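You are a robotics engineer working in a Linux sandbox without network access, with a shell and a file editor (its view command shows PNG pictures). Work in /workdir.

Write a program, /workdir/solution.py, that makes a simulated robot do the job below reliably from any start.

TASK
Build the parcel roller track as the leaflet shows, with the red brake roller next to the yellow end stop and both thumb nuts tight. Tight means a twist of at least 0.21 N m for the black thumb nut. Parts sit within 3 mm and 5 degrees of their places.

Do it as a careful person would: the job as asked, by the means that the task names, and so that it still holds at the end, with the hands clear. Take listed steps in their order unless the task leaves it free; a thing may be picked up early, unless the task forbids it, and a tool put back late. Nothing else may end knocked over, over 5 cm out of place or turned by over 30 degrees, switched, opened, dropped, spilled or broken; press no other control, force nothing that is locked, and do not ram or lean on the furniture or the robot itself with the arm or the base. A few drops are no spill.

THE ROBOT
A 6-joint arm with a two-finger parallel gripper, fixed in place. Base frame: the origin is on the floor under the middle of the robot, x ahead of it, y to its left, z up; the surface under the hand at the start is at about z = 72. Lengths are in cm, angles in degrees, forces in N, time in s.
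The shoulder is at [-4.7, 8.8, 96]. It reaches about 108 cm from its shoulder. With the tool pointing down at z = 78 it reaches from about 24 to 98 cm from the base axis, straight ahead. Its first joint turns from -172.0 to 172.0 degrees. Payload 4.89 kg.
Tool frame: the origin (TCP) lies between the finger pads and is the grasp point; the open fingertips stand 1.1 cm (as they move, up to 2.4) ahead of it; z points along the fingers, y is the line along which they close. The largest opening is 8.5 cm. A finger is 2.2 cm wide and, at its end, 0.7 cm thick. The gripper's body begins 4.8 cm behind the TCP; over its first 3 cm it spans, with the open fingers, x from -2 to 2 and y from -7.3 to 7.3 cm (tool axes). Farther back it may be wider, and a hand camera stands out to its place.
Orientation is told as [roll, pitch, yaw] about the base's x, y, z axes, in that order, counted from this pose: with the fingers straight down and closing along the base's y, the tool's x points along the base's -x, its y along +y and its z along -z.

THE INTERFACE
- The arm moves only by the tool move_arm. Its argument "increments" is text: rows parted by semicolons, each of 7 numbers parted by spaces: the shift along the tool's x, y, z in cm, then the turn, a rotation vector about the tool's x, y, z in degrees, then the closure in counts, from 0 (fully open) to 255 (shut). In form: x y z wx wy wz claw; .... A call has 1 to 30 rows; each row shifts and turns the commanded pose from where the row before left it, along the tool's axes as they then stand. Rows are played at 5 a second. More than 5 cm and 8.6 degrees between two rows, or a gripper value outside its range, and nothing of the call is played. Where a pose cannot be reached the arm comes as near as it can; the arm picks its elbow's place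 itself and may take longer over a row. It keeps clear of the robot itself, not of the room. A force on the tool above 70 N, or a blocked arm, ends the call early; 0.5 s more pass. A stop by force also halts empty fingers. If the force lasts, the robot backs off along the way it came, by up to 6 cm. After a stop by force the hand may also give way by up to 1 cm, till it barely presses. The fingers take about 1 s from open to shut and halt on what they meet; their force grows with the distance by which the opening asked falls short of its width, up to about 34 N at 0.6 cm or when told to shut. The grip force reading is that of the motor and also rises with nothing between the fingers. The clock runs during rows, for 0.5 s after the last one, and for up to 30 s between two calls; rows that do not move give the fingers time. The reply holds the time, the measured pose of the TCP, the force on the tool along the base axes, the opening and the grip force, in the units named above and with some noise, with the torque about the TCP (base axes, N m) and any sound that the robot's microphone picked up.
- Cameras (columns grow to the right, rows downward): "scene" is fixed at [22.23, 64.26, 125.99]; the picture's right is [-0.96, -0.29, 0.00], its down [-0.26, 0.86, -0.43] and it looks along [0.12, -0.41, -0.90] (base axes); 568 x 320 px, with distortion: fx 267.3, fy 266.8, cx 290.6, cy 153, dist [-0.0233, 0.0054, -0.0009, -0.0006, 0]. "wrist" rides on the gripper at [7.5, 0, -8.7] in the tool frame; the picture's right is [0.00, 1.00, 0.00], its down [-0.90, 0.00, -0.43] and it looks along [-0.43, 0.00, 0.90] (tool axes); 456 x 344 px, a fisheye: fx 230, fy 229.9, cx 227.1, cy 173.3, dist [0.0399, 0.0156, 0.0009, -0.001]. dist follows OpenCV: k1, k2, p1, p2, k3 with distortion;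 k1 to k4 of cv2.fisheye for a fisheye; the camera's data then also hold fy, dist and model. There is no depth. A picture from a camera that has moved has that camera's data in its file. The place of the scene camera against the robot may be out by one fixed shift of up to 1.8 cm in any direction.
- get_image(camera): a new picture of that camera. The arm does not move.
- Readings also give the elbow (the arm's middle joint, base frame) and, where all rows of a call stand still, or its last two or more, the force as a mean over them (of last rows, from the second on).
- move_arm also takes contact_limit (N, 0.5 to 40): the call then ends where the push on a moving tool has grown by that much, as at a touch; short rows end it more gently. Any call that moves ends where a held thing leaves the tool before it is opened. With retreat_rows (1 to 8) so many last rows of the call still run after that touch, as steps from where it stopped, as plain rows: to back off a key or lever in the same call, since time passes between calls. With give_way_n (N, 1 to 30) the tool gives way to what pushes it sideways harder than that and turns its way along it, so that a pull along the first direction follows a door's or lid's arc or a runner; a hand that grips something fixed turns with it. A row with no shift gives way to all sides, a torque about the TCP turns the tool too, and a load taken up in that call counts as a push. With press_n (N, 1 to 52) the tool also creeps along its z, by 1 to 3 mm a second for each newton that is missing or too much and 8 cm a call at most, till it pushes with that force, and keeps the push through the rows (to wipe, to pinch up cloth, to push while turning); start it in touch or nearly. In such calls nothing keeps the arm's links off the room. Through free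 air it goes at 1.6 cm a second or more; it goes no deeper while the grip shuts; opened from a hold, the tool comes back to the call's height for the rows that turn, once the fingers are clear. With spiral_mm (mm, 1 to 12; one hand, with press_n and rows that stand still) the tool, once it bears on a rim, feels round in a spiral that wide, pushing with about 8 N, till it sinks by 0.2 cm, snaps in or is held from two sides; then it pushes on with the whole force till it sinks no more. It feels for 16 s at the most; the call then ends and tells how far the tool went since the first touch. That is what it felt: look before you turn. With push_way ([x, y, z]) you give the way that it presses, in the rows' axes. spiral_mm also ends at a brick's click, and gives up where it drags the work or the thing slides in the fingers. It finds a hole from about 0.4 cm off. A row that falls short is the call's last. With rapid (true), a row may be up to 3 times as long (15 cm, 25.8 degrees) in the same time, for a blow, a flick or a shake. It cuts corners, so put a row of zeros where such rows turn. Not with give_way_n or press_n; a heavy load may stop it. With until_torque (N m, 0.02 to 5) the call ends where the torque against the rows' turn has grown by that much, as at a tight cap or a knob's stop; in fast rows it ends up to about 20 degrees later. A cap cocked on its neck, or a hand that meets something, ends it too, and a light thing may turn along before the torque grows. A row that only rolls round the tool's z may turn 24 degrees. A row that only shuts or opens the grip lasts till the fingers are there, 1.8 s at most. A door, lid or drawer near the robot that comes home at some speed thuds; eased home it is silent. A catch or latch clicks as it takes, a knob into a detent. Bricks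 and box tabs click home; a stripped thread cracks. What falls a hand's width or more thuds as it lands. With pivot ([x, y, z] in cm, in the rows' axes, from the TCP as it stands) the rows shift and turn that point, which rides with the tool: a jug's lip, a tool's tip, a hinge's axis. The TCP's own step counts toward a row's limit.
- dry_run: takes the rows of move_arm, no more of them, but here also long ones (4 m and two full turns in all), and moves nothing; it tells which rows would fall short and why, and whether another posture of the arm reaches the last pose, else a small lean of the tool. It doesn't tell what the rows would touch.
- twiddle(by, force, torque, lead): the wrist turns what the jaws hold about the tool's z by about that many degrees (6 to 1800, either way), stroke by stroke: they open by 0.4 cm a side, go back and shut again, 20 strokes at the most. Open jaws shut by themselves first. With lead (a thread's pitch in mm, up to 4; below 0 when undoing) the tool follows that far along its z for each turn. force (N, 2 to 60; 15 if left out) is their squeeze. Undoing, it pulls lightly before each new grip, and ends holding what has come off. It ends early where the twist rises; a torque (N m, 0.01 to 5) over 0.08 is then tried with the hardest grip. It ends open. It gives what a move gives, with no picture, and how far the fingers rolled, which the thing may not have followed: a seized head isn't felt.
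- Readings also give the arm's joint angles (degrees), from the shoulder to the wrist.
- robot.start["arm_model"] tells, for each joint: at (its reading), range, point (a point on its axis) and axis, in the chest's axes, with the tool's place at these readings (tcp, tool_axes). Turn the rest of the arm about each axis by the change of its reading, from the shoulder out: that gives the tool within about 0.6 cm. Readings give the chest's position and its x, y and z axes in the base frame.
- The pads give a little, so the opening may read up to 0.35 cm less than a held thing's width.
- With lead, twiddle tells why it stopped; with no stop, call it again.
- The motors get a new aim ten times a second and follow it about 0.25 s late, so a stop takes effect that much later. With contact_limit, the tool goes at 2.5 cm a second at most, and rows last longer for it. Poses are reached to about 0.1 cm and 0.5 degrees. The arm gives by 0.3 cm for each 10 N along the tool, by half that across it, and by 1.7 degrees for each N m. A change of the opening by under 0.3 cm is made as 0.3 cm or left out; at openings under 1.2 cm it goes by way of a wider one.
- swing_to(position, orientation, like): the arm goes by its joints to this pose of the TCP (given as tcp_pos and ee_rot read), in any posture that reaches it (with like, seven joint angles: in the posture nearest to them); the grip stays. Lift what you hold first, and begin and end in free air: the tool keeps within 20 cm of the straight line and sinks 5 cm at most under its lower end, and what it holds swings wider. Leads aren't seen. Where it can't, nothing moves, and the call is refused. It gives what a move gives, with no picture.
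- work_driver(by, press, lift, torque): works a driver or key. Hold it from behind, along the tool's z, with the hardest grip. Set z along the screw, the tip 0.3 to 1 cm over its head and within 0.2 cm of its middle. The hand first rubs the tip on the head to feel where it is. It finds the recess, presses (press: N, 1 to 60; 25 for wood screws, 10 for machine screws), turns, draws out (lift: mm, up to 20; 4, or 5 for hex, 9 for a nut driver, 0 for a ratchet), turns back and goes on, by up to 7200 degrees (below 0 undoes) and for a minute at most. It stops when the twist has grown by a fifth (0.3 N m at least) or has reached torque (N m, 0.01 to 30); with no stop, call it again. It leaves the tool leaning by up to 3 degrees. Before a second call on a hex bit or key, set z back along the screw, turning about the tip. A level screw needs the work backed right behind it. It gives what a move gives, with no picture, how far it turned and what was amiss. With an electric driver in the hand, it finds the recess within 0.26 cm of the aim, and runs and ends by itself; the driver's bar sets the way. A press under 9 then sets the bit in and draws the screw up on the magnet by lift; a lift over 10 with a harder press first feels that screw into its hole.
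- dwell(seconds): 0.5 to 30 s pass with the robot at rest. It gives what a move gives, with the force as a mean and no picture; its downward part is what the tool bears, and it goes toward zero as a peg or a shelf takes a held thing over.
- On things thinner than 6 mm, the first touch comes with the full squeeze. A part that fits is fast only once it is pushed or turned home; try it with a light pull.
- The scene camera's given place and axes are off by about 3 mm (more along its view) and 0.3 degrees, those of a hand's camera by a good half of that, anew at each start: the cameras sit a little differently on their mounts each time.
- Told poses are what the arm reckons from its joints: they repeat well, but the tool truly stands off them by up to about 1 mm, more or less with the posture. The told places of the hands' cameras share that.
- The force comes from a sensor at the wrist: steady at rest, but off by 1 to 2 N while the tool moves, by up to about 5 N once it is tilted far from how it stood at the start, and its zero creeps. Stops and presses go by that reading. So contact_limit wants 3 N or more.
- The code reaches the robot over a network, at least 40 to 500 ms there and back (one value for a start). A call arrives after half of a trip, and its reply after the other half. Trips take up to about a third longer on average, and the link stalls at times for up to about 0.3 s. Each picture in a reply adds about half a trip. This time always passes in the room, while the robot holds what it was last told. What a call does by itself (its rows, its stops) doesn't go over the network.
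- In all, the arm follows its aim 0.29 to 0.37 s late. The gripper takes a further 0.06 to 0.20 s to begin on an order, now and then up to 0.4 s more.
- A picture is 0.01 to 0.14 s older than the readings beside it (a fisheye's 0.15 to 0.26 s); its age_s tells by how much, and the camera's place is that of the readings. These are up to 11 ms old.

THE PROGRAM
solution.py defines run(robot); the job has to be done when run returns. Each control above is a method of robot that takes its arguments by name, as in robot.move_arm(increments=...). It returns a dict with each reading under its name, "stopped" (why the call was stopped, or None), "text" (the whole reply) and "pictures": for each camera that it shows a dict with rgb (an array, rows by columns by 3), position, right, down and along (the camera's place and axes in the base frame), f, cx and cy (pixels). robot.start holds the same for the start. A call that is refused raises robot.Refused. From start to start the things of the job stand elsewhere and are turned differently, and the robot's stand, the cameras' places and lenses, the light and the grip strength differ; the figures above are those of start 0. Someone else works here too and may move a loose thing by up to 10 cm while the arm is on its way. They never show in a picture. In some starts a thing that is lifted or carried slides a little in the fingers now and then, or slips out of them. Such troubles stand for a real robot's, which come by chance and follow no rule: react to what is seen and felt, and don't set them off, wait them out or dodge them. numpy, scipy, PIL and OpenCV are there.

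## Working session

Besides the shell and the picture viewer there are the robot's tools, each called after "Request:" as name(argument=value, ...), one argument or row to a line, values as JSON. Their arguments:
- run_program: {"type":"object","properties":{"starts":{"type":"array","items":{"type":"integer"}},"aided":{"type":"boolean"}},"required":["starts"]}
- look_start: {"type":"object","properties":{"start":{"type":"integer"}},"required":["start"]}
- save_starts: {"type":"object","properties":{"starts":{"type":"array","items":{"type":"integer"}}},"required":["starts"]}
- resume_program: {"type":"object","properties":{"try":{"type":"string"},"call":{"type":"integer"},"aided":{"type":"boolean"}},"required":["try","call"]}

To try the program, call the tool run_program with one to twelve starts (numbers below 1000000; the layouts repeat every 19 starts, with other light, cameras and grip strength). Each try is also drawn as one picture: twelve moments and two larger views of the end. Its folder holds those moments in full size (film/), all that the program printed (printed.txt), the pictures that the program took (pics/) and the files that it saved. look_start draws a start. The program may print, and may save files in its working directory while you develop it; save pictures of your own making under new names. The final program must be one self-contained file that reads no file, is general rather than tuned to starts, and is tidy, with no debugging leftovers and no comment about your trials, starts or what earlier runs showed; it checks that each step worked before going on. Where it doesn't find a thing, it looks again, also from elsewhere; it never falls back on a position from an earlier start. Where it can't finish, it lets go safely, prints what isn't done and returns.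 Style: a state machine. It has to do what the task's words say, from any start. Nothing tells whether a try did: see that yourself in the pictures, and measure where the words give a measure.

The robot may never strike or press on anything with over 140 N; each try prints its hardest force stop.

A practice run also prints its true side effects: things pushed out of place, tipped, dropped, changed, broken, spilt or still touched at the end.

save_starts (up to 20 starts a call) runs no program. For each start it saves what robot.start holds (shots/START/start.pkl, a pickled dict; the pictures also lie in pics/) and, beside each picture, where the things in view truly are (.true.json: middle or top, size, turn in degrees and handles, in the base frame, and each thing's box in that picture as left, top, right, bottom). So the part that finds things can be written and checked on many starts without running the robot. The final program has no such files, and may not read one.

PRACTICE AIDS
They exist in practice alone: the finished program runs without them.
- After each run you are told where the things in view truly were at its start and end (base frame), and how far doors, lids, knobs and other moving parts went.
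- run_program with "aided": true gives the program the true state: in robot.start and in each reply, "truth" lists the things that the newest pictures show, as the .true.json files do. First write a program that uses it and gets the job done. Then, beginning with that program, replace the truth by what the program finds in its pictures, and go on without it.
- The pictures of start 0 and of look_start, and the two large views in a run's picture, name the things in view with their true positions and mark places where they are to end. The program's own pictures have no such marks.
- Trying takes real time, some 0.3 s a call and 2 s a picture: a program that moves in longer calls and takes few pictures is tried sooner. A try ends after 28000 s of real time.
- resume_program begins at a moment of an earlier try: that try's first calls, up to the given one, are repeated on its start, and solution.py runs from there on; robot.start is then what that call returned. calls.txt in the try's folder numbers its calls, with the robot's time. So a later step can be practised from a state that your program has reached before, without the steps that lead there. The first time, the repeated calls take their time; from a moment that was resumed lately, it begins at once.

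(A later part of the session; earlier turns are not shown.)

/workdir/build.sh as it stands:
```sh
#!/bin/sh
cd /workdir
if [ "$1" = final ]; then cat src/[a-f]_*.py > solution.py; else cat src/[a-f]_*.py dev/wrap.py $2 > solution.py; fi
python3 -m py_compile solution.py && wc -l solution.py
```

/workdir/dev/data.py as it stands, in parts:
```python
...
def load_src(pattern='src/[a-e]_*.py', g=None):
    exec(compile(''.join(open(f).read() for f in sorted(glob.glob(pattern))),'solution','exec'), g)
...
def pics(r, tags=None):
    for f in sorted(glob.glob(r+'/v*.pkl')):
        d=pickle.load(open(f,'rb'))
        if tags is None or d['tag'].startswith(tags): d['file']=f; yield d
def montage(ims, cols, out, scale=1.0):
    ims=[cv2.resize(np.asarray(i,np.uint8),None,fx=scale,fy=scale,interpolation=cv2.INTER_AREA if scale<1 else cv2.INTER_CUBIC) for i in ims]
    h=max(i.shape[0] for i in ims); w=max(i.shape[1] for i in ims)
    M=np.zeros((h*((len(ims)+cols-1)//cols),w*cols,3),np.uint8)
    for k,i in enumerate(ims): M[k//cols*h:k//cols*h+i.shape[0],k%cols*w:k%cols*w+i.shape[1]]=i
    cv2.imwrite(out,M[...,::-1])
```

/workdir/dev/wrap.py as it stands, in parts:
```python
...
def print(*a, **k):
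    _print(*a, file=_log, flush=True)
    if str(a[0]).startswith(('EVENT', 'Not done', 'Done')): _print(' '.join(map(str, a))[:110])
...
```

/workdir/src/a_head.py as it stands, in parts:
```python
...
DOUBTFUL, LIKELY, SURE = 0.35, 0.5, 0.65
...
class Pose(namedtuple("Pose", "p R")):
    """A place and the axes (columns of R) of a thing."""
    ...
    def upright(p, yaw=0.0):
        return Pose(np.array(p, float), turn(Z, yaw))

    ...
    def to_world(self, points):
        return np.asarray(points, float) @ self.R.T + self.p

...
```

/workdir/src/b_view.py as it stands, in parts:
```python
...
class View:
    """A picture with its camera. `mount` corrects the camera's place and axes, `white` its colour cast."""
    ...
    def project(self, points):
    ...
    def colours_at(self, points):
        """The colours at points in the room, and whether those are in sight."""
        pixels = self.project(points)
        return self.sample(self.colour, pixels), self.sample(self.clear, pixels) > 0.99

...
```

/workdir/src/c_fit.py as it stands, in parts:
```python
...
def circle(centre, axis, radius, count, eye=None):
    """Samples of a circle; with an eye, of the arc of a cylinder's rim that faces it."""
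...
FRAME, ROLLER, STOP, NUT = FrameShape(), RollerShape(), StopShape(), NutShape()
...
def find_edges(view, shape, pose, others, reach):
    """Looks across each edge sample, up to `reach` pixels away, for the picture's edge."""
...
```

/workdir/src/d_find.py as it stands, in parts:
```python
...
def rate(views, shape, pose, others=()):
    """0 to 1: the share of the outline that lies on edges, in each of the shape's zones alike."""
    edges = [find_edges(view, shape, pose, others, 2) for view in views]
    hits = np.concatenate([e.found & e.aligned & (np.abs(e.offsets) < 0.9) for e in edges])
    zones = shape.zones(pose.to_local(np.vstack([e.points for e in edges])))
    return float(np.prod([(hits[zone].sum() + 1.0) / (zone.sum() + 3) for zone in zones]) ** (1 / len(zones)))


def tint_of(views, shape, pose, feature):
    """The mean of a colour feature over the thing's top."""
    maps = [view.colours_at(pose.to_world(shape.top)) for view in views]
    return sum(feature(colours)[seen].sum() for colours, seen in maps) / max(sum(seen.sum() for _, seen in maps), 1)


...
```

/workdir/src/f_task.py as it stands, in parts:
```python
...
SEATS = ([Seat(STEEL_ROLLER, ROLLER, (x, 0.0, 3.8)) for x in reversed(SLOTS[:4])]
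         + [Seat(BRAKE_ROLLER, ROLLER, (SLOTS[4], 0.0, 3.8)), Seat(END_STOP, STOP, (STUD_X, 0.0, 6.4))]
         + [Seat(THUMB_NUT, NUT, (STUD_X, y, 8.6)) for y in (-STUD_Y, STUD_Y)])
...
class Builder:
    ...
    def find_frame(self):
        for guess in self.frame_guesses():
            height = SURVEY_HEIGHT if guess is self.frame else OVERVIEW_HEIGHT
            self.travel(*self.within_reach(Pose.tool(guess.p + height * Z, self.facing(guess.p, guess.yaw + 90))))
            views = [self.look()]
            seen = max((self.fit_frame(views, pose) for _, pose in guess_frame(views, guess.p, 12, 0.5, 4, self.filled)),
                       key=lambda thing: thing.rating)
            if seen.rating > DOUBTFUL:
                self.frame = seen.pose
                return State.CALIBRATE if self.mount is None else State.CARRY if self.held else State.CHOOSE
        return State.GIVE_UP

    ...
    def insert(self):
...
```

```bash
cd /workdir && cat src/e_arm.py src/e_grasp.py dev/wrap.py
```

```text
# ---------------------------------------------------------------- the arm

FULL_OPENING = 8.5
ELBOW, LAST_JOINT = 3, 6


class Arm:
    """Moves the tool to poses in the base frame and keeps track of the pose last commanded."""

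    def __init__(self, robot):
        self.robot = robot
        self.reading = robot.start
        self.aim = self.pose
        self.claw = self.counts(self.opening)
        model = robot.start["arm_model"]
        self.chest = Pose(np.array(robot.start["chest position"], float), np.array(robot.start["chest axes"], float).T)
        self.joint_zero, self.joint_range = np.array(model["at"], float), np.array(model["range"], float)
        self.joint_points, self.joint_axes = np.array(model["point"], float), np.array(model["axis"], float)
        self.tool_zero = Pose(np.array(model["tcp"], float), Rotation.from_matrix(np.array(model["tool_axes"]).T).as_matrix())

    @property
    def pose(self):
        roll, pitch, yaw = self.reading["ee_rot"]
        return Pose.tool(self.reading["tcp_pos"], yaw, pitch, roll)

    @property
    def opening(self):
        return float(self.reading["width"])

    @property
    def joints(self):
        return np.array(self.reading["joint angles"], float)

    @staticmethod
    def counts(opening):
        return int(np.clip(round(255 * (1 - opening / FULL_OPENING)), 0, 255))

    def bearing(self, point):
        """The first joint's angle with the tool over this point."""
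        offset = point - self.chest.to_world(self.joint_points[0])
        sideways = abs((self.tool_zero.p - self.joint_points[0]) @ self.joint_axes[1])
        return heading(offset) - np.degrees(np.arcsin(min(sideways / max(np.hypot(*offset[:2]), 1e-6), 1)))

    def forward(self, joints):
        """The tool's pose and its Jacobian (per degree)."""
        link, points, axes = self.chest, [], []
        for point, axis, change in zip(self.joint_points, self.joint_axes, joints - self.joint_zero):
            points.append(link.to_world(point))
            axes.append(link.R @ axis)
            R = turn(axis, change)
            link = link @ Pose(point - R @ point, R)
        tool = link @ self.tool_zero
        return tool, np.hstack([np.radians(np.cross(axes, tool.p - np.array(points))), axes]).T

    def reaches(self, pose, elbow_margin=16.0):
        """Whether the arm gets there with its elbow still bent by so much."""
        joints = self.joint_zero.copy()
        joints[0] = self.bearing(pose.p)
        joints[LAST_JOINT] = wrap(joints[0] - pose.tool_angles()[2])
        low, high = self.joint_range.T.copy()
        low[ELBOW] = elbow_margin
        for _ in range(40):
            tool, jacobian = self.forward(joints)
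            miss = np.r_[pose.p - tool.p, Rotation.from_matrix(pose.R @ tool.R.T).as_rotvec(degrees=True)]
            if np.abs(miss).max() < 0.03:
                return True
            step = jacobian.T @ np.linalg.solve(jacobian @ jacobian.T + 1e-4 * np.eye(6), miss)
            joints = np.clip(joints + step / max(1, np.abs(step).max() / 20), low, high)
        return False

    def _rows(self, targets, step):
        """Rows along straight lines; the hand turns the way round that keeps its last joint in range."""
        rows, pose = [], self.aim
        angles = pose.tool_angles()
        told_yaw = self.joints[0] - self.joints[LAST_JOINT]
        angles[2] = told_yaw + wrap(angles[2] - told_yaw)
        for target in targets:
            start, goal = pose.p, target.tool_angles()
            goal[2] = self.bearing(target.p) + wrap(goal[2] - self.bearing(target.p))
            count = int(max(1, np.ceil(np.linalg.norm(target.p - start) / step), np.ceil(np.abs(goal - angles).sum() / 8)))
            for share in np.arange(1, count + 1) / count:
                roll, pitch, yaw = angles + share * (goal - angles)
                following = Pose.tool(start + share * (target.p - start), yaw, pitch, roll)
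                change = pose.inverse() @ following
                rows.append(np.r_[change.p, Rotation.from_matrix(change.R).as_rotvec(degrees=True)])
                pose = following
            angles = goal
        return rows

    def play(self, rows, **options):
        """Plays rows with the present grip; returns why the arm stopped early, or None."""
        for first in range(0, len(rows), 30):
            text = "; ".join(" ".join(f"{v:.4f}" for v in row) + f" {self.claw}" for row in rows[first:first + 30])
            self.reading = self.robot.move_arm(increments=text, **options)
            if self.reading["stopped"]:
                return self.reading["stopped"]
        return None

    def resync(self):
        self.aim = self.pose

    def move(self, *targets, step=4.0, rest=2, **options):
        """Goes through the poses; returns why the arm stopped early, or None."""
        stopped = self.play(self._rows(targets, step) + [np.zeros(6)] * rest, **options)
        self.aim = targets[-1]
        if stopped or (rest and (np.abs(self.aim.to_local(self.pose.p)).max() > 0.12 or self.aim.angle_to(self.pose) > 0.63)):
            self.resync()
        return stopped

    def align(self, target):
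        """Goes to a near pose and trims away what the readings still show of an error."""
        goal = target
        for _ in range(4):
            stopped = self.move(goal, step=1.5)
            shift = target.p - self.pose.p
            twist = Rotation.from_matrix(target.R @ self.pose.R.T).as_rotvec(degrees=True)
            shift, twist = shift * (np.abs(shift) > [0.055, 0.055, 0.3]), twist * (np.abs(twist) > 0.31)
            if stopped or not (shift.any() or twist.any()):
                break
            goal = Pose(self.aim.p + 0.8 * shift, Rotation.from_rotvec(0.8 * twist, degrees=True).as_matrix() @ self.aim.R)
        return stopped

    def grip(self, opening):
        self.claw = self.counts(opening)
        self.play([np.zeros(6)])



    def feel_in(self):
        """Feels round for the hole under the held part and presses it in lightly."""
        stopped = self.play([np.zeros(6)] * 10, press_n=8, spiral_mm=3)
        self.resync()
        return stopped

    def twiddle(self, **options):
        self.reading = self.robot.twiddle(**options)
        self.claw = self.counts(self.opening)
        self.resync()
        return self.reading["stopped"]
# ---------------------------------------------------------------- grasps

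# width: as the gripper reads it; holds: how far behind the part's middle the TCP may be;
# carry: the height of its middle on the way; let_go: how far over its seat it may be let go;
# slack: how far from its seat (x, y, z of the frame) it may be seen and count as seated.
Handling = namedtuple("Handling", "width holds carry let_go slack")
HANDLING = {ROLLER: Handling(3.12, (0.8, 1.4, 1.85), 8.4, 1.0, (0.3, 0.25, 0.4)),
            STOP: Handling(3.0, (1.3, 1.9), 12.2, 0.5, (0.6, 0.6, 0.4)),
            NUT: Handling(2.84, (1.75,), 11.6, 1.1, (0.8, 0.8, 1.3))}
Grasp = namedtuple("Grasp", "pose opening")

FINGERTIP = 2.3
# A finger seen from its side: along the tool's z, and outward from its pad.
FINGER_PROFILE = [(FINGERTIP, 0.0), (FINGERTIP, 0.4), (FINGERTIP, 0.75), (1.5, 0.85), (0.7, 0.95), (-0.2, 1.1), (-1.0, 1.2),
                  (-1.1, 2.2), (-1.1, 3.2), (-2.0, 3.6), (-3.0, 4.0), (-4.0, 4.5), (-4.8, 5.0)]
CAMERA_POINTS = list(product((6.0, 7.5, 9.5), (-2.5, 0.0, 2.5), (-8.2,)))
PART_IN_HAND = (turn(Z, 90) @ TOOL_DOWN).T


class FeltShape:
    """Whatever stopped the fingertips, in the tool's axes of that moment."""
    boxes = np.array([[[-1.1, 1.9, FINGERTIP], [1.1, 3.1, FINGERTIP + 3]], [[-1.1, -3.1, FINGERTIP], [1.1, -1.9, FINGERTIP + 3]]])


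def hand_points(opening):
    return np.array([(x, side * (opening / 2 + outward), z) for x in (-1.1, -0.4, 0.4, 1.1) for side in (-1, 1)
                     for z, outward in FINGER_PROFILE] + CAMERA_POINTS)


def clearance(points, obstacles):
    """The least distance of the points from the obstacles (shape, pose); below 0 inside one."""
    least = np.inf
    for shape, pose in obstacles:
        local = pose.to_local(points)[:, None]
        beyond = np.maximum(shape.boxes[:, 0] - local, local - shape.boxes[:, 1])
        least = min(least, (np.linalg.norm(np.maximum(beyond, 0), axis=-1) + np.minimum(beyond.max(-1), 0)).min())
    return least


def rated_grasps(thing, bearing, obstacles, bench_z):
    """Grasps of a thing, the best first: those that keep the hand clear, then the plainest."""
    shape, holds = thing.shape, HANDLING[thing.shape].holds
    if shape is NUT:
        yaws, shifts = [(bearing + 10 + by, abs(by) / 120) for by in (0, -25, 25, -50, 50, -75, 75)], (0,)
    else:
        yaws, shifts = [(bearing + wrap(thing.pose.yaw + 90 - bearing, 180), 0.0)], (0, -1.3, 1.3, -2.6, 2.6, -4, 4)
    rolls = (0, -10, 10, -20, 20, -30, 30) if shape is ROLLER else (0,)
    hands = {opening: hand_points(opening) for opening in (4.6, 3.9)}
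    rated = []
    for (yaw, yaw_cost), lean, roll in product(yaws, (0, 8, 14, 20, 26), rolls):
        R = thing.pose.R @ turn(Z, yaw - thing.pose.yaw) @ TOOL_DOWN @ turn(X, roll) @ turn(Y, -lean)
        for shift, hold, opening in product(shifts, holds, hands):
            pose = Pose(thing.pose.p + shift * thing.pose.R[:, 1], R).backed(hold + 0.02 * lean)
            points = pose.to_world(hands[opening])
            room = min(clearance(points, obstacles), points[:, 2].min() - bench_z + 0.15)
            cost = (yaw_cost + lean / 20 + abs(roll) / 30 + abs(shift) / 4 + hold - holds[0] + 0.5 * (4.6 - opening)
                    + 8 * max(0.25 - room, 0))
            rated.append((cost, Grasp(pose, opening)))
            if cost == 0:
                yield rated.pop()[1]
    for _, grasp in sorted(rated, key=lambda item: item[0]):
        yield grasp


def squeezed(tool, part):
    """A part's pose in the hand once the pads have centred it and set it straight."""
    local = tool.inverse() @ part
    up = local.R[:, 2]
    return Pose(local.p * [1, 0, 1], turn(Y, np.degrees(np.arctan2(-up[0], -up[2]))) @ PART_IN_HAND)




# ---- development wrapper (not part of the final program)
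import pickle as _pickle
_run = run
TAG = ['']; _truth = {}
_log = open('log.txt', 'w'); _print = print
def print(*a, **k):
    _print(*a, file=_log, flush=True)
    if str(a[0]).startswith(('EVENT', 'Not done', 'Done')): _print(' '.join(map(str, a))[:110])
class _Spy:
    def __init__(s, robot):
        s.r = robot; s.start = robot.start; s.Refused = robot.Refused; s.n = 0; s.last = robot.start; s.k = 0
    def __getattr__(s, name):
        f = getattr(s.r, name)
        def call(**k):
            try: r = f(**k)
            except s.Refused as e:
                print('EVENT refused', e); raise
            s.n += 1
            if name == 'get_image':
                d = dict(r['pictures'][k['camera']]); d['truth'] = r.get('truth'); d['reading'] = {a: b for a, b in s.last.items() if a not in ('pictures', 'truth', 'arm_model')}; d['tag'] = TAG[0]; d['camera'] = k['camera']
                _truth['t'] = r.get('truth') or []
                b = _truth.get('b'); d['mount'], d['white'], d['frame'] = b.mount, b.white, b.frame and tuple(b.frame)
                _pickle.dump(d, open('v%03d.pkl' % s.n, 'wb')); print('   [%d] pic %s' % (s.n, TAG[0]))
            elif name != 'dry_run':
                s.last = r
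                known = ('t:','tcp_pos','ee_rot','contact_force','ft_torque','width','gripper_force','joint','elbow','chest','mean force')
                extra = [l[:160] for l in r['text'].split('\n') if not l.startswith(known)]
                print('   [%d] %s t=%s %s %s F%s T%s w%s' % (s.n, name[:4], r['t'], r['tcp_pos'], r['ee_rot'], r.get('mean force', r['contact_force']), r['ft_torque'], r['width']), {a: b for a, b in k.items() if a != 'increments'} or '', extra or '')
            return r
        return call
def _err(name, p):
    ts = [t for t in _truth.get('t', []) if t['name'].endswith(name.split()[-1])]
    if not ts: return ''
    t = min(ts, key=lambda t: np.linalg.norm(t['centre'] - p)); return 'err%s' % (p - t['centre']).round(1)
def _show(t):
    b = _truth['b']
    return t and '%s %.2f %s y%.0f t%.0f %s' % (t.name[:5], t.rating, b.frame.to_local(t.pose.p).round(2), wrap(t.pose.yaw - b.frame.yaw, 180), angle_between(t.pose.R[:, 2], Z), _err(t.name, t.pose.p))
def _after(owner, name, report):
    f = owner[name] if isinstance(owner, dict) else getattr(owner, name)
    def g(*a, **k):
        r = f(*a, **k); report(r, *a, **k); return r
    owner.__setitem__(name, g) if isinstance(owner, dict) else setattr(owner, name, g)
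_last = {}
_after(globals(), 'fit_shape', lambda r, *a, **k: _last.update(fit=r))
_after(globals(), 'best_fit', lambda r, *a, **k: _last.update(best=r))
_after(globals(), 'identify', lambda r, *a, **k: _last.update(thing=r))
_after(globals(), 'find_things', lambda r, *a, **k: print('  FOUND', *['\n      ' + _show(t) for t in r]))
_after(Builder, 'fit_frame', lambda r, *a: _last.setdefault('frames', []).append(r.rating))
_after(Builder, 'track_frame', lambda r, b, v: print('  track' if r else 'EVENT frame lost', (lambda f: '%.2f %.2f' % (f[0], max(f)))(_last.pop('frames', [-1])), b.frame.p.round(2), round(b.frame.yaw, 2)))
_after(Builder, 'find_frame', lambda r, b: print('  frames', np.round(_last.pop('frames', []), 2)))
_after(Builder, 'measure_hold', lambda r, b, v: print('  hold %.2f' % _last['best'].support, b.part.name[:5], b.held.p.round(2), 'pitch %.1f' % angle_between(b.held.R[:, 2], -Z), _err(b.part.name, (b.arm.pose @ b.held).p)))
_after(Builder, 'seen_in', lambda r, b, v, s: print('  seen' if r else 'EVENT unseen', _show(_last['thing'])))
_after(Builder, 'look_closely', lambda r, b, t, v: print('  close' if r else 'EVENT unconfirmed', _show(b.part)))
_after(Builder, 'close_on_part', lambda r, b: print('  grip' if r else 'EVENT no grip', '%.2f' % _last['fit'].support, b.arm.opening))
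_after(Builder, 'caught', lambda r, b: print('  gap %.2f' % ((b.arm.pose @ b.held).p[2] - b.seat_pose(b.seat).p[2])))
_after(Builder, 'plan_grasp', lambda r, b, t: print('  grasp', r and (r.pose.to_local(t.pose.p).round(2), r.pose.tool_angles().round(0), r.opening)))
_after(Builder, 'calibrate', lambda r, b: print('CAL', b.frame.p.round(2), round(b.frame.yaw, 2), b.mount is not None and (b.mount[:3].round(2), np.degrees(b.mount[3:]).round(2))))
_step = Builder.step
_USUAL = set('FIND_FRAME>CALIBRATE CALIBRATE>CHOOSE CHOOSE>FIND_PART FIND_PART>PICK PICK>CARRY CARRY>INSERT INSERT>CHECK CHECK>CHOOSE CHOOSE>TIGHTEN TIGHTEN>CHOOSE CHOOSE>INSPECT INSPECT>DONE'.split())
def _logged(b, state):
    _truth['b'] = b; TAG[0] = state.name + ' ' + (b.seat.name if b.seat else ''); print('STATE', TAG[0], b.seat and b.seat.place)
    r = _step(b, state)
    if state.name + '>' + r.name not in _USUAL: print('EVENT', state.name + '>' + r.name, b.seat and b.seat.name, (b.arm.reading.get('stopped') or '')[:40])
    return r
Builder.step = _logged
def run(robot):
    _run(_Spy(robot))
```

```bash
cd /workdir && python3 - <<'E'
p='src/f_task.py'
s=open(p).read()
s=s.replace("""            if seen.rating > DOUBTFUL:
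                self.frame = seen.pose""","""            if seen.rating > LIKELY:
                self.frame = seen.pose""")
open(p,'w').write(s)
E
./build.sh
```

```text
1433 solution.py
```

Request:
run_program(
  starts=[3,6,17,13],
  aided=true,
)

```text
start 3: the program ran to its end; ended at 1290 s after 472 calls; force stops 0; side effects: none; picture: runs/014_start3/film.png
truly, at the start (base frame, cm): roller track frame middle [39.8, 69.1, 76.8], turned -4.0 degrees; steel track roller middle [-5.2, 67.6, 74.8], turned -10.0 degrees; steel track roller middle [5.8, 65.8, 74.8], turned -10.0 degrees; steel track roller middle [11.4, 64.8, 74.8], turned -10.0 degrees; steel track roller middle [16.9, 63.9, 74.8], turned -10.0 degrees; red brake roller middle [0.3, 66.7, 74.8], turned -10.0 degrees; yellow end stop middle [63.0, 63.3, 73.8], turned 1.0 degrees; black thumb nut middle [70.0, 59.4, 73.2], turned -89.0 degrees; black thumb nut middle [69.9, 67.4, 73.2], turned -89.0 degrees; roller cradle middle [5.8, 65.8, 73.8], turned -10.0 degrees
truly, at the end (base frame, cm): roller track frame middle [39.8, 68.6, 76.8], turned -6.0 degrees; steel track roller middle [26.7, 69.9, 75.8], turned -6.0 degrees; steel track roller middle [31.8, 69.5, 75.8], turned -6.0 degrees; steel track roller middle [36.9, 68.8, 75.8], turned -6.0 degrees; steel track roller middle [42.1, 68.5, 75.8], turned -6.0 degrees; red brake roller middle [47.3, 67.8, 75.8], turned -6.0 degrees; yellow end stop middle [53.5, 67.2, 78.4], turned -6.0 degrees; black thumb nut middle [54.1, 72.2, 80.6], turned -60.0 degrees; black thumb nut middle [53.1, 62.2, 80.6], turned -67.0 degrees; roller cradle middle [5.9, 65.8, 73.8], turned -10.0 degrees
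truly, parts that move: new brown carton left bottom flap turns from 90 (shut) to 0 (open) degrees: 0 at the start, 0 to 0 on the way, 0 at the end; new brown carton front bottom flap turns from 90 (shut) to 0 (open) degrees: 0 at the start, 0 to 0 on the way, 0 at the end; new brown carton back bottom flap turns from 90 (shut) to 0 (open) degrees: 0 at the start, 0 to 0 on the way, 0 at the end; new brown carton right bottom flap turns from 90 (shut) to 0 (open) degrees: -0 at the start, -0 to -0 on the way, -0 at the end
EVENT CARRY>CHOOSE steel roller stopped in row 16: the held thing left t
EVENT unseen end s 0.12 [13.85 -0.07  6.35] y-0 t0 err[0.1 0.  0. ]
EVENT INSPECT>CHOOSE thumb nut 
EVENT FIND_PART>CHOOSE end stop 
EVENT FIND_PART>CHOOSE end stop 
EVENT FIND_PART>CHOOSE end stop 
EVENT CHOOSE>GIVE_UP end stop 
Not done: 1 x end stop to fit

start 6: the program ran to its end; ended at 774 s after 221 calls; force stops 0; side effects: none; picture: runs/014_start6/film.png
truly, at the start (base frame, cm): roller track frame middle [40.0, 66.0, 76.8], turned 0.0 degrees; steel track roller middle [-6.0, 63.0, 74.8], turned 4.0 degrees; steel track roller middle [5.2, 63.7, 74.8], turned 4.0 degrees; steel track roller middle [10.8, 64.1, 74.8], turned 4.0 degrees; steel track roller middle [16.3, 64.4, 74.8], turned 4.0 degrees; red brake roller middle [-0.4, 63.4, 74.8], turned 4.0 degrees; yellow end stop middle [62.7, 63.7, 73.8], turned 2.0 degrees; black thumb nut middle [69.9, 59.9, 73.2], turned -88.0 degrees; black thumb nut middle [69.6, 67.9, 73.2], turned -88.0 degrees; roller cradle middle [5.2, 63.7, 73.8], turned 4.0 degrees
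truly, at the end (base frame, cm): roller track frame middle [40.0, 65.9, 76.8], turned -1.0 degrees; steel track roller middle [26.8, 66.2, 75.8], turned -1.0 degrees; steel track roller middle [32.0, 66.0, 75.8], turned -1.0 degrees; steel track roller middle [37.2, 66.0, 75.8], turned -1.0 degrees; steel track roller middle [42.4, 65.9, 75.8], turned -1.0 degrees; red brake roller middle [47.6, 65.7, 75.8], turned 0.0 degrees; yellow end stop middle [53.9, 65.8, 78.4], turned -2.0 degrees; black thumb nut middle [54.0, 70.8, 80.6], turned -56.0 degrees; black thumb nut middle [53.9, 60.8, 80.6], turned -60.0 degrees; roller track leaflet middle [52.1, 92.3, 85.3], turned 6.0 degrees; roller cradle middle [5.1, 63.7, 73.8], turned 4.0 degrees; end stop tray middle [66.2, 63.8, 72.4], turned 2.0 degrees
Done: the track is built and both thumb nuts are tight.

start 17: the program ran to its end; ended at 768 s after 226 calls; force stops 0; side effects: none; picture: runs/014_start17/film.png
truly, at the start (base frame, cm): roller track frame middle [34.6, 51.9, 76.8], turned 5.0 degrees; steel track roller middle [-12.3, 58.8, 74.8], turned -1.0 degrees; steel track roller middle [-1.1, 58.6, 74.8], turned -1.0 degrees; steel track roller middle [4.5, 58.5, 74.8], turned -1.0 degrees; steel track roller middle [10.1, 58.4, 74.8], turned -1.0 degrees; red brake roller middle [-6.7, 58.7, 74.8], turned -1.0 degrees; yellow end stop middle [58.6, 53.7, 73.8], turned 1.0 degrees; black thumb nut middle [65.6, 49.9, 73.2], turned -89.0 degrees; black thumb nut middle [65.5, 57.9, 73.2], turned -89.0 degrees; roller cradle middle [-1.1, 58.6, 73.8], turned -1.0 degrees
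truly, at the end (base frame, cm): roller track frame middle [34.5, 51.9, 76.8], turned 5.0 degrees; steel track roller middle [21.4, 50.8, 75.8], turned 5.0 degrees; steel track roller middle [26.6, 51.2, 75.8], turned 5.0 degrees; steel track roller middle [31.7, 51.7, 75.8], turned 5.0 degrees; steel track roller middle [36.9, 52.2, 75.8], turned 5.0 degrees; red brake roller middle [42.1, 52.5, 75.8], turned 5.0 degrees; yellow end stop middle [48.3, 53.1, 78.4], turned 5.0 degrees; black thumb nut middle [48.8, 48.0, 80.6], turned -50.0 degrees; black thumb nut middle [48.0, 58.0, 80.6], turned -54.0 degrees; roller track leaflet middle [44.0, 82.2, 85.3], turned -16.0 degrees; roller cradle middle [-1.1, 58.6, 73.8], turned -1.0 degrees; end stop tray middle [62.1, 53.8, 72.4], turned 1.0 degrees
EVENT CARRY>CHOOSE steel roller stopped in row 20: the held thing left t
EVENT FIND_PART>CHOOSE steel roller 
Done: the track is built and both thumb nuts are tight.

start 13: the program ran to its end; ended at 837 s after 240 calls; force stops 0; side effects: none; picture: runs/014_start13/film.png
truly, at the start (base frame, cm): roller track frame middle [72.7, 31.7, 76.8], turned -52.0 degrees; steel track roller middle [37.7, 60.0, 74.8], turned -43.0 degrees; steel track roller middle [45.8, 52.3, 74.8], turned -43.0 degrees; steel track roller middle [49.9, 48.5, 74.8], turned -43.0 degrees; steel track roller middle [54.0, 44.6, 74.8], turned -43.0 degrees; red brake roller middle [41.8, 56.2, 74.8], turned -43.0 degrees; yellow end stop middle [89.0, 13.9, 73.8], turned -49.0 degrees; black thumb nut middle [90.5, 6.0, 73.2], turned -139.0 degrees; black thumb nut middle [96.6, 11.2, 73.2], turned -139.0 degrees
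truly, at the end (base frame, cm): roller track frame middle [72.7, 31.7, 76.8], turned -53.0 degrees; steel track roller middle [64.7, 42.3, 75.8], turned -53.0 degrees; steel track roller middle [67.8, 38.1, 75.8], turned -52.0 degrees; steel track roller middle [71.0, 34.0, 75.8], turned -52.0 degrees; steel track roller middle [74.1, 29.8, 75.8], turned -52.0 degrees; red brake roller middle [77.4, 25.8, 75.8], turned -52.0 degrees; yellow end stop middle [81.1, 20.8, 78.4], turned -52.0 degrees; black thumb nut middle [77.1, 17.6, 80.6], turned -121.0 degrees; black thumb nut middle [85.1, 23.7, 80.6], turned -120.0 degrees; roller track leaflet middle [93.3, 49.3, 85.3], turned -51.0 degrees; roller cradle middle [45.8, 52.3, 73.8], turned -43.0 degrees; end stop tray middle [91.3, 11.3, 72.4], turned -49.0 degrees
EVENT unseen end s 0.20 [13.87  0.06  6.33] y0 t0 err[ 0.1 -0.1 -0.2]
EVENT INSPECT>CHOOSE thumb nut 
EVENT FIND_PART>CHOOSE end stop 
Done: the track is built and both thumb nuts are tight.
```

```bash
cd /workdir && grep -v '^   \[' runs/014_start3/log.txt | cut -c1-150 | head -230
```

```text
STATE FIND_FRAME  None
  frames [0.72 0.34 0.16 0.35]
STATE CALIBRATE  None
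CAL [39.85 69.2  72.09] -3.7 (array([-0.04,  0.07, -0.1 ]), array([ 0.04,  0.01, -0.22]))
STATE CHOOSE  None
STATE FIND_PART steel roller (2.4, 0.0, 3.8)
  track 0.83 0.83 [39.85 69.2  72.09] -3.7
  FOUND 
      red b 0.72 [-39.29  -4.93   2.8 ] y-6 t0 err[0.  0.1 0.1] 
      steel 0.69 [-22.6   -6.66   2.8 ] y-6 t0 err[-0.   0.1  0.1] 
      steel 0.66 [-28.16  -6.08   2.79] y-6 t0 err[-0.   0.2  0.1] 
      steel 0.65 [-33.72  -5.51   2.77] y-6 t0 err[0.  0.1 0.1] 
      steel 0.51 [-44.87  -4.35   2.74] y-6 t1 err[-0.   0.2  0. ] 
      steel 0.37 [-30.47  -5.51   4.67] y-11 t14 err[-2.3  0.9  2. ]
  grasp (array([-0. ,  0. ,  0.8]), array([ 0., -0., 80.]), 4.6)
  close steel 0.69 [-22.57  -6.65   2.75] y-6 t1 err[0.  0.1 0. ]
STATE PICK steel roller (2.4, 0.0, 3.8)
  grasp (array([ 0. , -0. ,  0.8]), array([-0., -1., 80.]), 4.6)
  grip 0.83 3.12
STATE CARRY steel roller (2.4, 0.0, 3.8)
STATE INSERT steel roller (2.4, 0.0, 3.8)
  hold 0.84 steel [0.04 0.   0.78] pitch 0.3 err[0.  0.1 0.1]
  track 0.87 0.87 [39.83 69.21 72.09] -3.71
  gap -0.00
  gap -0.00
  gap -0.00
STATE CHECK steel roller (2.4, 0.0, 3.8)
  track 0.78 0.78 [39.84 69.2  72.09] -3.7
  seen steel 0.62 [2.38 0.11 3.83] y-0 t0 err[0.  0.1 0.1]
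STATE CHOOSE steel roller (2.4, 0.0, 3.8)
STATE FIND_PART steel roller (-2.8, 0.0, 3.8)
  track 0.79 0.79 [39.84 69.2  72.09] -3.7
  FOUND 
      red b 0.77 [-39.29  -4.94   2.77] y-6 t0 err[0.  0.1 0.1] 
      steel 0.73 [-33.72  -5.52   2.76] y-6 t0 err[0.  0.1 0. ] 
      steel 0.66 [-28.    -6.11   2.52] y-5 t2 err[ 0.1  0.1 -0.2] 
      steel 0.63 [-44.87  -4.37   2.7 ] y-6 t1 err[-0.   0.1 -0. ]
  grasp (array([0. , 0. , 0.8]), array([10., -2., 82.]), 4.6)
  close steel 0.66 [-28.14  -6.1    2.77] y-6 t0 err[-0.   0.1  0.1]
STATE PICK steel roller (-2.8, 0.0, 3.8)
  grasp (array([ 0. , -0. ,  0.8]), array([ 0., -0., 80.]), 4.6)
  grip 0.84 3.12
STATE CARRY steel roller (-2.8, 0.0, 3.8)
STATE INSERT steel roller (-2.8, 0.0, 3.8)
  hold 0.89 steel [0.12 0.   0.74] pitch 0.1 err[0.  0.  0.1]
  track 0.84 0.84 [39.83 69.18 72.09] -3.64
  gap -0.00
  gap -0.00
  gap -0.00
STATE CHECK steel roller (-2.8, 0.0, 3.8)
  track 0.79 0.79 [39.82 69.16 72.09] -3.69
  seen steel 0.54 [-2.83 -0.05  3.82] y-0 t0 err[-0.   0.1  0.1]
STATE CHOOSE steel roller (-2.8, 0.0, 3.8)
STATE FIND_PART steel roller (-8.0, 0.0, 3.8)
  track 0.80 0.80 [39.82 69.16 72.09] -3.69
  FOUND 
      steel 0.75 [-33.71  -5.46   2.79] y-6 t0 err[0.  0.1 0.1] 
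      red b 0.72 [-39.28  -4.89   2.79] y-6 t0 err[0.  0.1 0.1] 
      steel 0.66 [-44.85  -4.31   2.76] y-6 t1 err[-0.   0.1  0. ]
  grasp (array([ 0. , -0. ,  0.8]), array([ 0., -0., 80.]), 4.6)
  close steel 0.71 [-33.71  -5.48   2.78] y-6 t0 err[0.  0.1 0.1]
STATE PICK steel roller (-8.0, 0.0, 3.8)
  grasp (array([-0. ,  0. ,  0.8]), array([-0., -0., 80.]), 4.6)
  grip 0.83 3.12
STATE CARRY steel roller (-8.0, 0.0, 3.8)
EVENT CARRY>CHOOSE steel roller stopped in row 16: the held thing left t
STATE CHOOSE steel roller (-8.0, 0.0, 3.8)
STATE FIND_PART steel roller (-8.0, 0.0, 3.8)
  track 0.66 0.66 [39.87 69.2  72.09] -3.71
  FOUND 
      steel 0.65 [-10.13   0.05   5.22] y-0 t1 err[ 0.1  0.1 -0.1] 
      steel 0.40 [-6.84 -0.21  5.18] y-0 t1 err[ 3.3 -0.4 -0.1] 
      steel 0.38 [ 6.28 -1.01  3.74] y-12 t13 err[ 3.9 -1.3  0. ]
  grasp (array([0. , 0. , 0.8]), array([ 0., -1., 86.]), 4.6)
  close steel 0.68 [-10.14   0.04   5.25] y-0 t1 err[ 0.1  0.1 -0.1]
STATE PICK steel roller (-8.0, 0.0, 3.8)
  grasp (array([-0. , -0. ,  0.8]), array([-0., -1., 86.]), 4.6)
  grip 0.80 3.12
STATE CARRY steel roller (-8.0, 0.0, 3.8)
STATE INSERT steel roller (-8.0, 0.0, 3.8)
  hold 0.92 steel [ 0.01 -0.    0.93] pitch 0.5 err[ 0.   0.  -0.2]
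  track 0.83 0.83 [39.83 69.18 72.09] -3.67
  gap -0.19
  gap -0.19
  gap -0.19
STATE CHECK steel roller (-8.0, 0.0, 3.8)
  track 0.76 0.76 [39.83 69.19 72.09] -3.68
  seen steel 0.61 [-8.03  0.13  3.8 ] y-0 t0 err[0.  0.1 0.1]
STATE CHOOSE steel roller (-8.0, 0.0, 3.8)
STATE FIND_PART steel roller (-13.2, 0.0, 3.8)
  track 0.79 0.79 [39.83 69.19 72.09] -3.68
  FOUND 
      red b 0.67 [-39.27  -4.9    2.84] y-6 t0 err[0.  0.1 0.1] 
      steel 0.57 [-44.85  -4.31   2.79] y-6 t0 err[-0.   0.2  0.1] 
      steel 0.35 [-10.76  -0.56   5.13] y9 t15 err[-2.7 -0.4  1.4]
  grasp (array([0. , 0. , 0.8]), array([-0., -0., 80.]), 4.6)
  close steel 0.71 [-44.88  -4.36   2.74] y-6 t1 err[-0.   0.1  0. ]
STATE PICK steel roller (-13.2, 0.0, 3.8)
  grasp (array([ 0. , -0. ,  0.8]), array([-10.,  -1.,  80.]), 4.6)
  grip 0.89 3.16
STATE CARRY steel roller (-13.2, 0.0, 3.8)
STATE INSERT steel roller (-13.2, 0.0, 3.8)
  hold 0.85 steel [0.09 0.   0.87] pitch 1.9 err[ 0.  0. -0.]
  track 0.75 0.75 [39.81 69.17 72.09] -3.67
  gap -0.09
  gap -0.09
  gap -0.09
STATE CHECK steel roller (-13.2, 0.0, 3.8)
  track 0.47 0.47 [39.85 69.18 72.09] -3.68
  seen steel 0.55 [-13.21   0.02   3.82] y0 t0 err[-0.   0.   0.1]
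STATE CHOOSE steel roller (-13.2, 0.0, 3.8)
STATE FIND_PART red brake roller (7.6, 0.0, 3.8)
  track 0.55 0.70 [39.85 69.18 72.09] -3.68
  FOUND 
      red b 0.67 [-39.27  -4.91   2.77] y-6 t0 err[0.  0.1 0.1]
  grasp (array([-0. ,  0. ,  0.8]), array([ 0., -0., 80.]), 4.6)
  close red b 0.58 [-39.3   -4.91   2.74] y-6 t1 err[0.  0.1 0. ]
STATE PICK red brake roller (7.6, 0.0, 3.8)
  grasp (array([ 0. , -0. ,  0.8]), array([-0., -1., 80.]), 4.6)
  grip 0.84 3.12
STATE CARRY red brake roller (7.6, 0.0, 3.8)
STATE INSERT red brake roller (7.6, 0.0, 3.8)
  hold 0.86 red b [0.03 0.   0.83] pitch 2.1 err[0.  0.  0.1]
  track 0.85 0.85 [39.86 69.2  72.09] -3.71
  gap 0.02
  gap 0.02
  gap 0.02
STATE CHECK red brake roller (7.6, 0.0, 3.8)
  track 0.76 0.76 [39.86 69.22 72.09] -3.67
  seen red b 0.69 [ 7.57 -0.04  3.85] y-0 t0 err[0.  0.1 0.1]
STATE CHOOSE red brake roller (7.6, 0.0, 3.8)
STATE FIND_PART end stop (13.9, 0.0, 6.4)
  track 0.81 0.81 [39.86 69.22 72.09] -3.67
  FOUND 
      end s 0.67 [23.52 -4.31  1.74] y4 t1 err[0.1 0.1 0. ]
  FOUND 
      thumb 0.84 [30.81 -7.8   1.23] y4 t0 err[0.1 0.1 0.1] 
      thumb 0.77 [30.23  0.25  1.2 ] y4 t1 err[0.1 0.1 0.1]
  grasp (array([-0. , -0. ,  1.3]), array([-1., -0., 91.]), 4.6)
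  close end s 0.85 [23.51 -4.32  1.78] y4 t1 err[0.1 0.1 0.1]
STATE PICK end stop (13.9, 0.0, 6.4)
  grasp (array([ 0. , -0. ,  1.3]), array([-1., -0., 91.]), 4.6)
  grip 0.94 3.0
STATE CARRY end stop (13.9, 0.0, 6.4)
STATE INSERT end stop (13.9, 0.0, 6.4)
  hold 0.91 end s [0.02 0.   1.32] pitch 0.1 err[-0.   0.   0.1]
  track 0.66 0.66 [39.83 69.22 72.09] -3.6
  gap 2.62
  gap 0.00
  gap 0.00
STATE CHECK end stop (13.9, 0.0, 6.4)
  track 0.75 0.75 [39.87 69.22 72.09] -3.67
  seen end s 0.77 [13.84 -0.03  6.43] y-0 t0 err[-0.   0.1  0.1]
STATE CHOOSE end stop (13.9, 0.0, 6.4)
STATE FIND_PART thumb nut (13.9, -5.0, 8.6)
  track 0.76 0.76 [39.87 69.22 72.09] -3.67
  FOUND 
      thumb 0.83 [30.19  0.2   1.3 ] y4 t0 err[0.1 0.1 0.2] 
      thumb 0.65 [30.77 -7.78  1.31] y4 t1 err[0.1 0.1 0.2]
  grasp (array([0.  , 0.  , 1.91]), array([ 0., -8., 48.]), 4.6)
  close thumb 0.67 [30.19  0.25  1.2 ] y4 t1 err[0.1 0.1 0.1]
STATE PICK thumb nut (13.9, -5.0, 8.6)
  grasp (array([-0.  ,  0.  ,  1.91]), array([ 0., -9., 48.]), 4.6)
  grip 0.62 2.84
STATE CARRY thumb nut (13.9, -5.0, 8.6)
STATE INSERT thumb nut (13.9, -5.0, 8.6)
  hold 0.75 thumb [-0.02  0.    1.41] pitch 6.2 err[ 0.   0.2 -0.1]
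  track 0.78 0.78 [39.89 69.2  72.09] -3.67
  gap 1.43
  gap 0.58
  gap 0.58
STATE CHECK thumb nut (13.9, -5.0, 8.6)
  track 0.66 0.66 [39.9  69.23 72.09] -3.73
  seen thumb 0.66 [13.89 -4.99  9.31] y0 t0 err[0.  0.2 0.1]
STATE CHOOSE thumb nut (13.9, -5.0, 8.6)
STATE TIGHTEN thumb nut (13.9, -5.0, 8.6)
  track 0.75 0.75 [39.88 69.23 72.09] -3.68
  seen thumb 0.68 [13.88 -4.98  9.35] y0 t0 err[0.  0.2 0.1]
  track 0.76 0.76 [39.86 69.24 72.09] -3.62
  seen thumb 0.67 [13.9  -5.    8.63] y0 t0 err[0.  0.2 0.1]
STATE CHOOSE thumb nut (13.9, -5.0, 8.6)
STATE FIND_PART thumb nut (13.9, 5.0, 8.6)
  track 0.76 0.76 [39.86 69.24 72.09] -3.62
  FOUND 
      thumb 0.81 [30.81 -7.76  1.25] y4 t1 err[0.1 0.1 0.1] 
      thumb 0.36 [25.    8.39  8.35] y4 t1 err[11.9 12.8 -0.2] 
      thumb 0.36 [25.95 16.95  1.83] y4 t1 err[-3.2 25.1  0.7]
  grasp (array([0.  , 0.  , 1.75]), array([ 1., -1., 44.]), 4.6)
  close thumb 0.83 [30.83 -7.77  1.2 ] y4 t3 err[0.1 0.1 0.1]
STATE PICK thumb nut (13.9, 5.0, 8.6)
  grasp (array([-0.  , -0.  ,  1.75]), array([ 1., -3., 44.]), 4.6)
  grip 0.67 2.81
STATE CARRY thumb nut (13.9, 5.0, 8.6)
STATE INSERT thumb nut (13.9, 5.0, 8.6)
  hold 0.70 thumb [-0.03  0.    1.8 ] pitch 1.0 err[0.1 0.2 0. ]
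  track 0.78 0.78 [39.85 69.21 72.09] -3.61
  gap 1.50
  gap 0.61
  gap 0.61
STATE CHECK thumb nut (13.9, 5.0, 8.6)
  track 0.77 0.77 [39.77 68.7  72.09] -5.66
  seen thumb 0.70 [13.9   5.02  9.27] y0 t0 err[-0.   0.1  0.1]
STATE CHOOSE thumb nut (13.9, 5.0, 8.6)
STATE TIGHTEN thumb nut (13.9, 5.0, 8.6)
  track 0.78 0.78 [39.75 68.7  72.09] -5.65
  seen thumb 0.67 [13.91  5.03  9.32] y0 t0 err[-0.   0.1  0.1]
  track 0.72 0.72 [39.77 68.69 72.09] -5.56
  seen thumb 0.60 [13.91  4.99  8.56] y0 t0 err[-0.   0.1  0. ]
STATE CHOOSE thumb nut (13.9, 5.0, 8.6)
STATE INSPECT thumb nut (13.9, 5.0, 8.6)
  track 0.80 0.80 [39.79 68.69 72.09] -5.69
  seen steel 0.71 [2.37 0.1  3.78] y-0 t0 err[0.1 0.1 0.1]
  seen steel 0.61 [-2.84 -0.03  3.75] y-0 t0 err[0.1 0.1 0. ]
  seen steel 0.62 [-8.01  0.12  3.82] y-0 t0 err[0.  0.1 0.1]
  seen steel 0.68 [-13.15   0.02   3.8 ] y-0 t0 err[0.  0.1 0.1]
  seen red b 0.66 [ 7.57 -0.05  3.84] y-0 t0 err[0.  0.1 0.1]
EVENT unseen end s 0.12 [13.85 -0.07  6.35] y-0 t0 err[0.1 0.  0. ]
  seen thumb 0.52 [13.92 -5.02  8.63] y0 t0 err[0.  0.1 0.1]
  seen thumb 0.55 [13.91  4.99  8.63] y0 t0 err[0.  0.1 0.1]
EVENT INSPECT>CHOOSE thumb nut 
STATE CHOOSE thumb nut (13.9, 5.0, 8.6)
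STATE FIND_PART end stop (13.9, 0.0, 6.4)
  track 0.63 0.63 [39.83 68.69 72.09] -5.64
  FOUND
  FOUND
  track 0.67 0.67 [39.79 68.69 72.09] -5.71
  FOUND
  FOUND
  track 0.64 0.66 [39.79 68.69 72.09] -5.71
  FOUND
```

```bash
cd /workdir && cat dev/data.py tmp/m4.py; ls runs/014_start3 | head -80 | tr '\n' ' '
```

```text
import glob, pickle, re, os, sys, time
import numpy as np, cv2
def load_src(pattern='src/[a-e]_*.py', g=None):
    exec(compile(''.join(open(f).read() for f in sorted(glob.glob(pattern))),'solution','exec'), g)
def runs(pats=('runs/007*','runs/008*','runs/009*')):
    for r in sorted(sum([glob.glob(p) for p in pats],[]), key=lambda r:int(r.split('start')[1])):
        f=r+'/log.txt' if os.path.exists(r+'/log.txt') else r+'/printed.txt'
        l=[l for l in open(f) if l.startswith('CAL')][0]
        v=[float(x) for x in re.findall(r'-?\d+\.?\d*',l.split('{')[0])]
        yield r, np.r_[v[6:9],np.radians(v[9:12])], v[:4]
def pics(r, tags=None):
    for f in sorted(glob.glob(r+'/v*.pkl')):
        d=pickle.load(open(f,'rb'))
        if tags is None or d['tag'].startswith(tags): d['file']=f; yield d
def montage(ims, cols, out, scale=1.0):
    ims=[cv2.resize(np.asarray(i,np.uint8),None,fx=scale,fy=scale,interpolation=cv2.INTER_AREA if scale<1 else cv2.INTER_CUBIC) for i in ims]
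    h=max(i.shape[0] for i in ims); w=max(i.shape[1] for i in ims)
    M=np.zeros((h*((len(ims)+cols-1)//cols),w*cols,3),np.uint8)
    for k,i in enumerate(ims): M[k//cols*h:k//cols*h+i.shape[0],k%cols*w:k%cols*w+i.shape[1]]=i
    cv2.imwrite(out,M[...,::-1])
import sys; sys.path.insert(0,'dev'); from data import *
r=sys.argv[1]; tags=tuple(sys.argv[2].split(','))
ds=list(pics(r,tags)); print([d['tag'] for d in ds])
sel=[int(x) for x in sys.argv[3].split(',')] if len(sys.argv)>3 else range(len(ds))
montage([ds[i]['rgb'] for i in sel],3,'tmp/m.png',0.9)
calls.txt film film.png log.txt pics printed.txt solution.py v001.pkl v002.pkl v004.pkl v006.pkl v009.pkl v012.pkl v014.pkl v017.pkl v020.pkl v022.pkl v025.pkl v029.pkl v033.pkl v038.pkl v041.pkl v043.pkl v046.pkl v052.pkl v056.pkl v063.pkl v066.pkl v068.pkl v071.pkl v075.pkl v081.pkl v083.pkl v086.pkl v090.pkl v094.pkl v099.pkl v102.pkl v104.pkl v107.pkl v113.pkl v117.pkl v125.pkl v128.pkl v130.pkl v133.pkl v137.pkl v141.pkl v149.pkl v152.pkl v154.pkl v157.pkl v161.pkl v165.pkl v172.pkl v175.pkl v177.pkl v180.pkl v184.pkl v188.pkl v194.pkl v196.pkl v205.pkl v208.pkl v210.pkl v213.pkl v217.pkl v221.pkl v227.pkl v229.pkl v238.pkl v241.pkl v243.pkl v245.pkl v247.pkl v249.pkl v251.pkl v253.pkl v255.pkl v257.pkl 
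```

```bash
cd /workdir && cat > tmp/i1.py <<'E'
import sys; sys.path.insert(0,'dev'); from data import *
load_src('src/[a-f]_*.py', globals())
r=sys.argv[1]
ds=list(pics(r,('INSPECT',)))[:2]
views=[View(d,d['reading']['width'],d['mount'],d['white']) for d in ds]
frame=Pose(*ds[0]['frame'])
seat=SEATS[5]
others=[(s.shape,frame@Pose.upright(s.place)) for s in SEATS if s!=seat]
pose=frame@Pose.upright(seat.place)
print(rate(views,STOP,pose,others), tint_of(views,STOP,pose,yellow))
ims=[]
for v,d in zip(views,ds):
    e=find_edges(v,STOP,pose,others,2)
    im=cv2.resize(d['rgb'],None,fx=3,fy=3,interpolation=cv2.INTER_CUBIC)
    for p,f,a,o in zip(v.project(e.points),e.found,e.aligned,e.offsets):
        cv2.circle(im,tuple(int(x) for x in (p+0.5)*3),2,(0,255,0) if f and a and abs(o)<.9 else (255,0,0),-1)
    ims.append(im)
    c,s=v.colours_at(pose.to_world(STOP.top)); print(c.mean(0), s.sum(), d['white'])
montage(ims,2,'tmp/m.png',0.55)
E
python3 tmp/i1.py runs/014_start3; grep -n -B3 -A12 'STATE INSERT thumb nut (13.9, 5.0' runs/014_start3/log.txt | cut -c1-260
```

```text
0.23240476373059707 0.2775344202073954
[187.43349 166.44064 100.33108] 29 [0.91862875 0.99499714 1.0846881 ]
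[188.91403 169.76663  99.57383] 30 [0.91862875 0.99499714 1.0846881 ]
411-STATE CARRY thumb nut (13.9, 5.0, 8.6)
412-   [219] move t=563.7 [70.14, 59.46, 77.44] [1.6, -2.7, 44.0] F[-0.2, 0.3, -0.3] T[-0.03, -0.01, -0.01] w2.81 {'contact_limit': 20} 
413-   [220] move t=567.2 [54.05, 73.38, 85.32] [0.0, 0.8, 86.4] F[-0.1, 0.37, 0.07] T[-0.02, 0.05, -0.02] w2.81  
414:STATE INSERT thumb nut (13.9, 5.0, 8.6)
415-   [221] pic INSERT thumb nut
416-  hold 0.70 thumb [-0.03  0.    1.8 ] pitch 1.0 err[0.1 0.2 0. ]
417-  track 0.78 0.78 [39.85 69.21 72.09] -3.61
418-   [222] move t=568.8 [54.06, 73.38, 85.32] [-0.1, 0.8, 86.4] F[0.14, 0.19, 0.03] T[-0.01, 0.0, -0.02] w2.81  
419-   [223] move t=570.9 [54.06, 73.36, 83.99] [-0.1, 0.8, 86.4] F[-0.3, 0.3, -0.2] T[-0.04, -0.04, -0.02] w2.81 {'contact_limit': 5} ["stopped in row 8: the force on the tool changed by as much as was asked; the commanded pose now lies on the row's line, as 
420-  gap 1.50
421-   [224] move t=589.1 [54.09, 72.35, 83.1] [-0.4, 0.3, 88.5] F[0.15, 1.26, 6.15] T[0.21, -0.11, 0.0] w2.81 {'press_n': 8, 'spiral_mm': 3} ['the tool went since the first touch: [0.03, -0.99, -0.05]']
422-  gap 0.61
423-  gap 0.61
424-   [225] move t=591.3 [54.09, 72.33, 83.1] [-0.3, 0.3, 88.5] F[-0.25, 0.48, -0.01] T[-0.08, -0.06, -0.01] w4.08  
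425-   [226] move t=593.3 [53.65, 72.15, 88.83] [0.0, 0.9, 88.5] F[-0.14, 0.2, 0.03] T[-0.05, 0.05, -0.03] w4.08  
426-STATE CHECK thumb nut (13.9, 5.0, 8.6)
```

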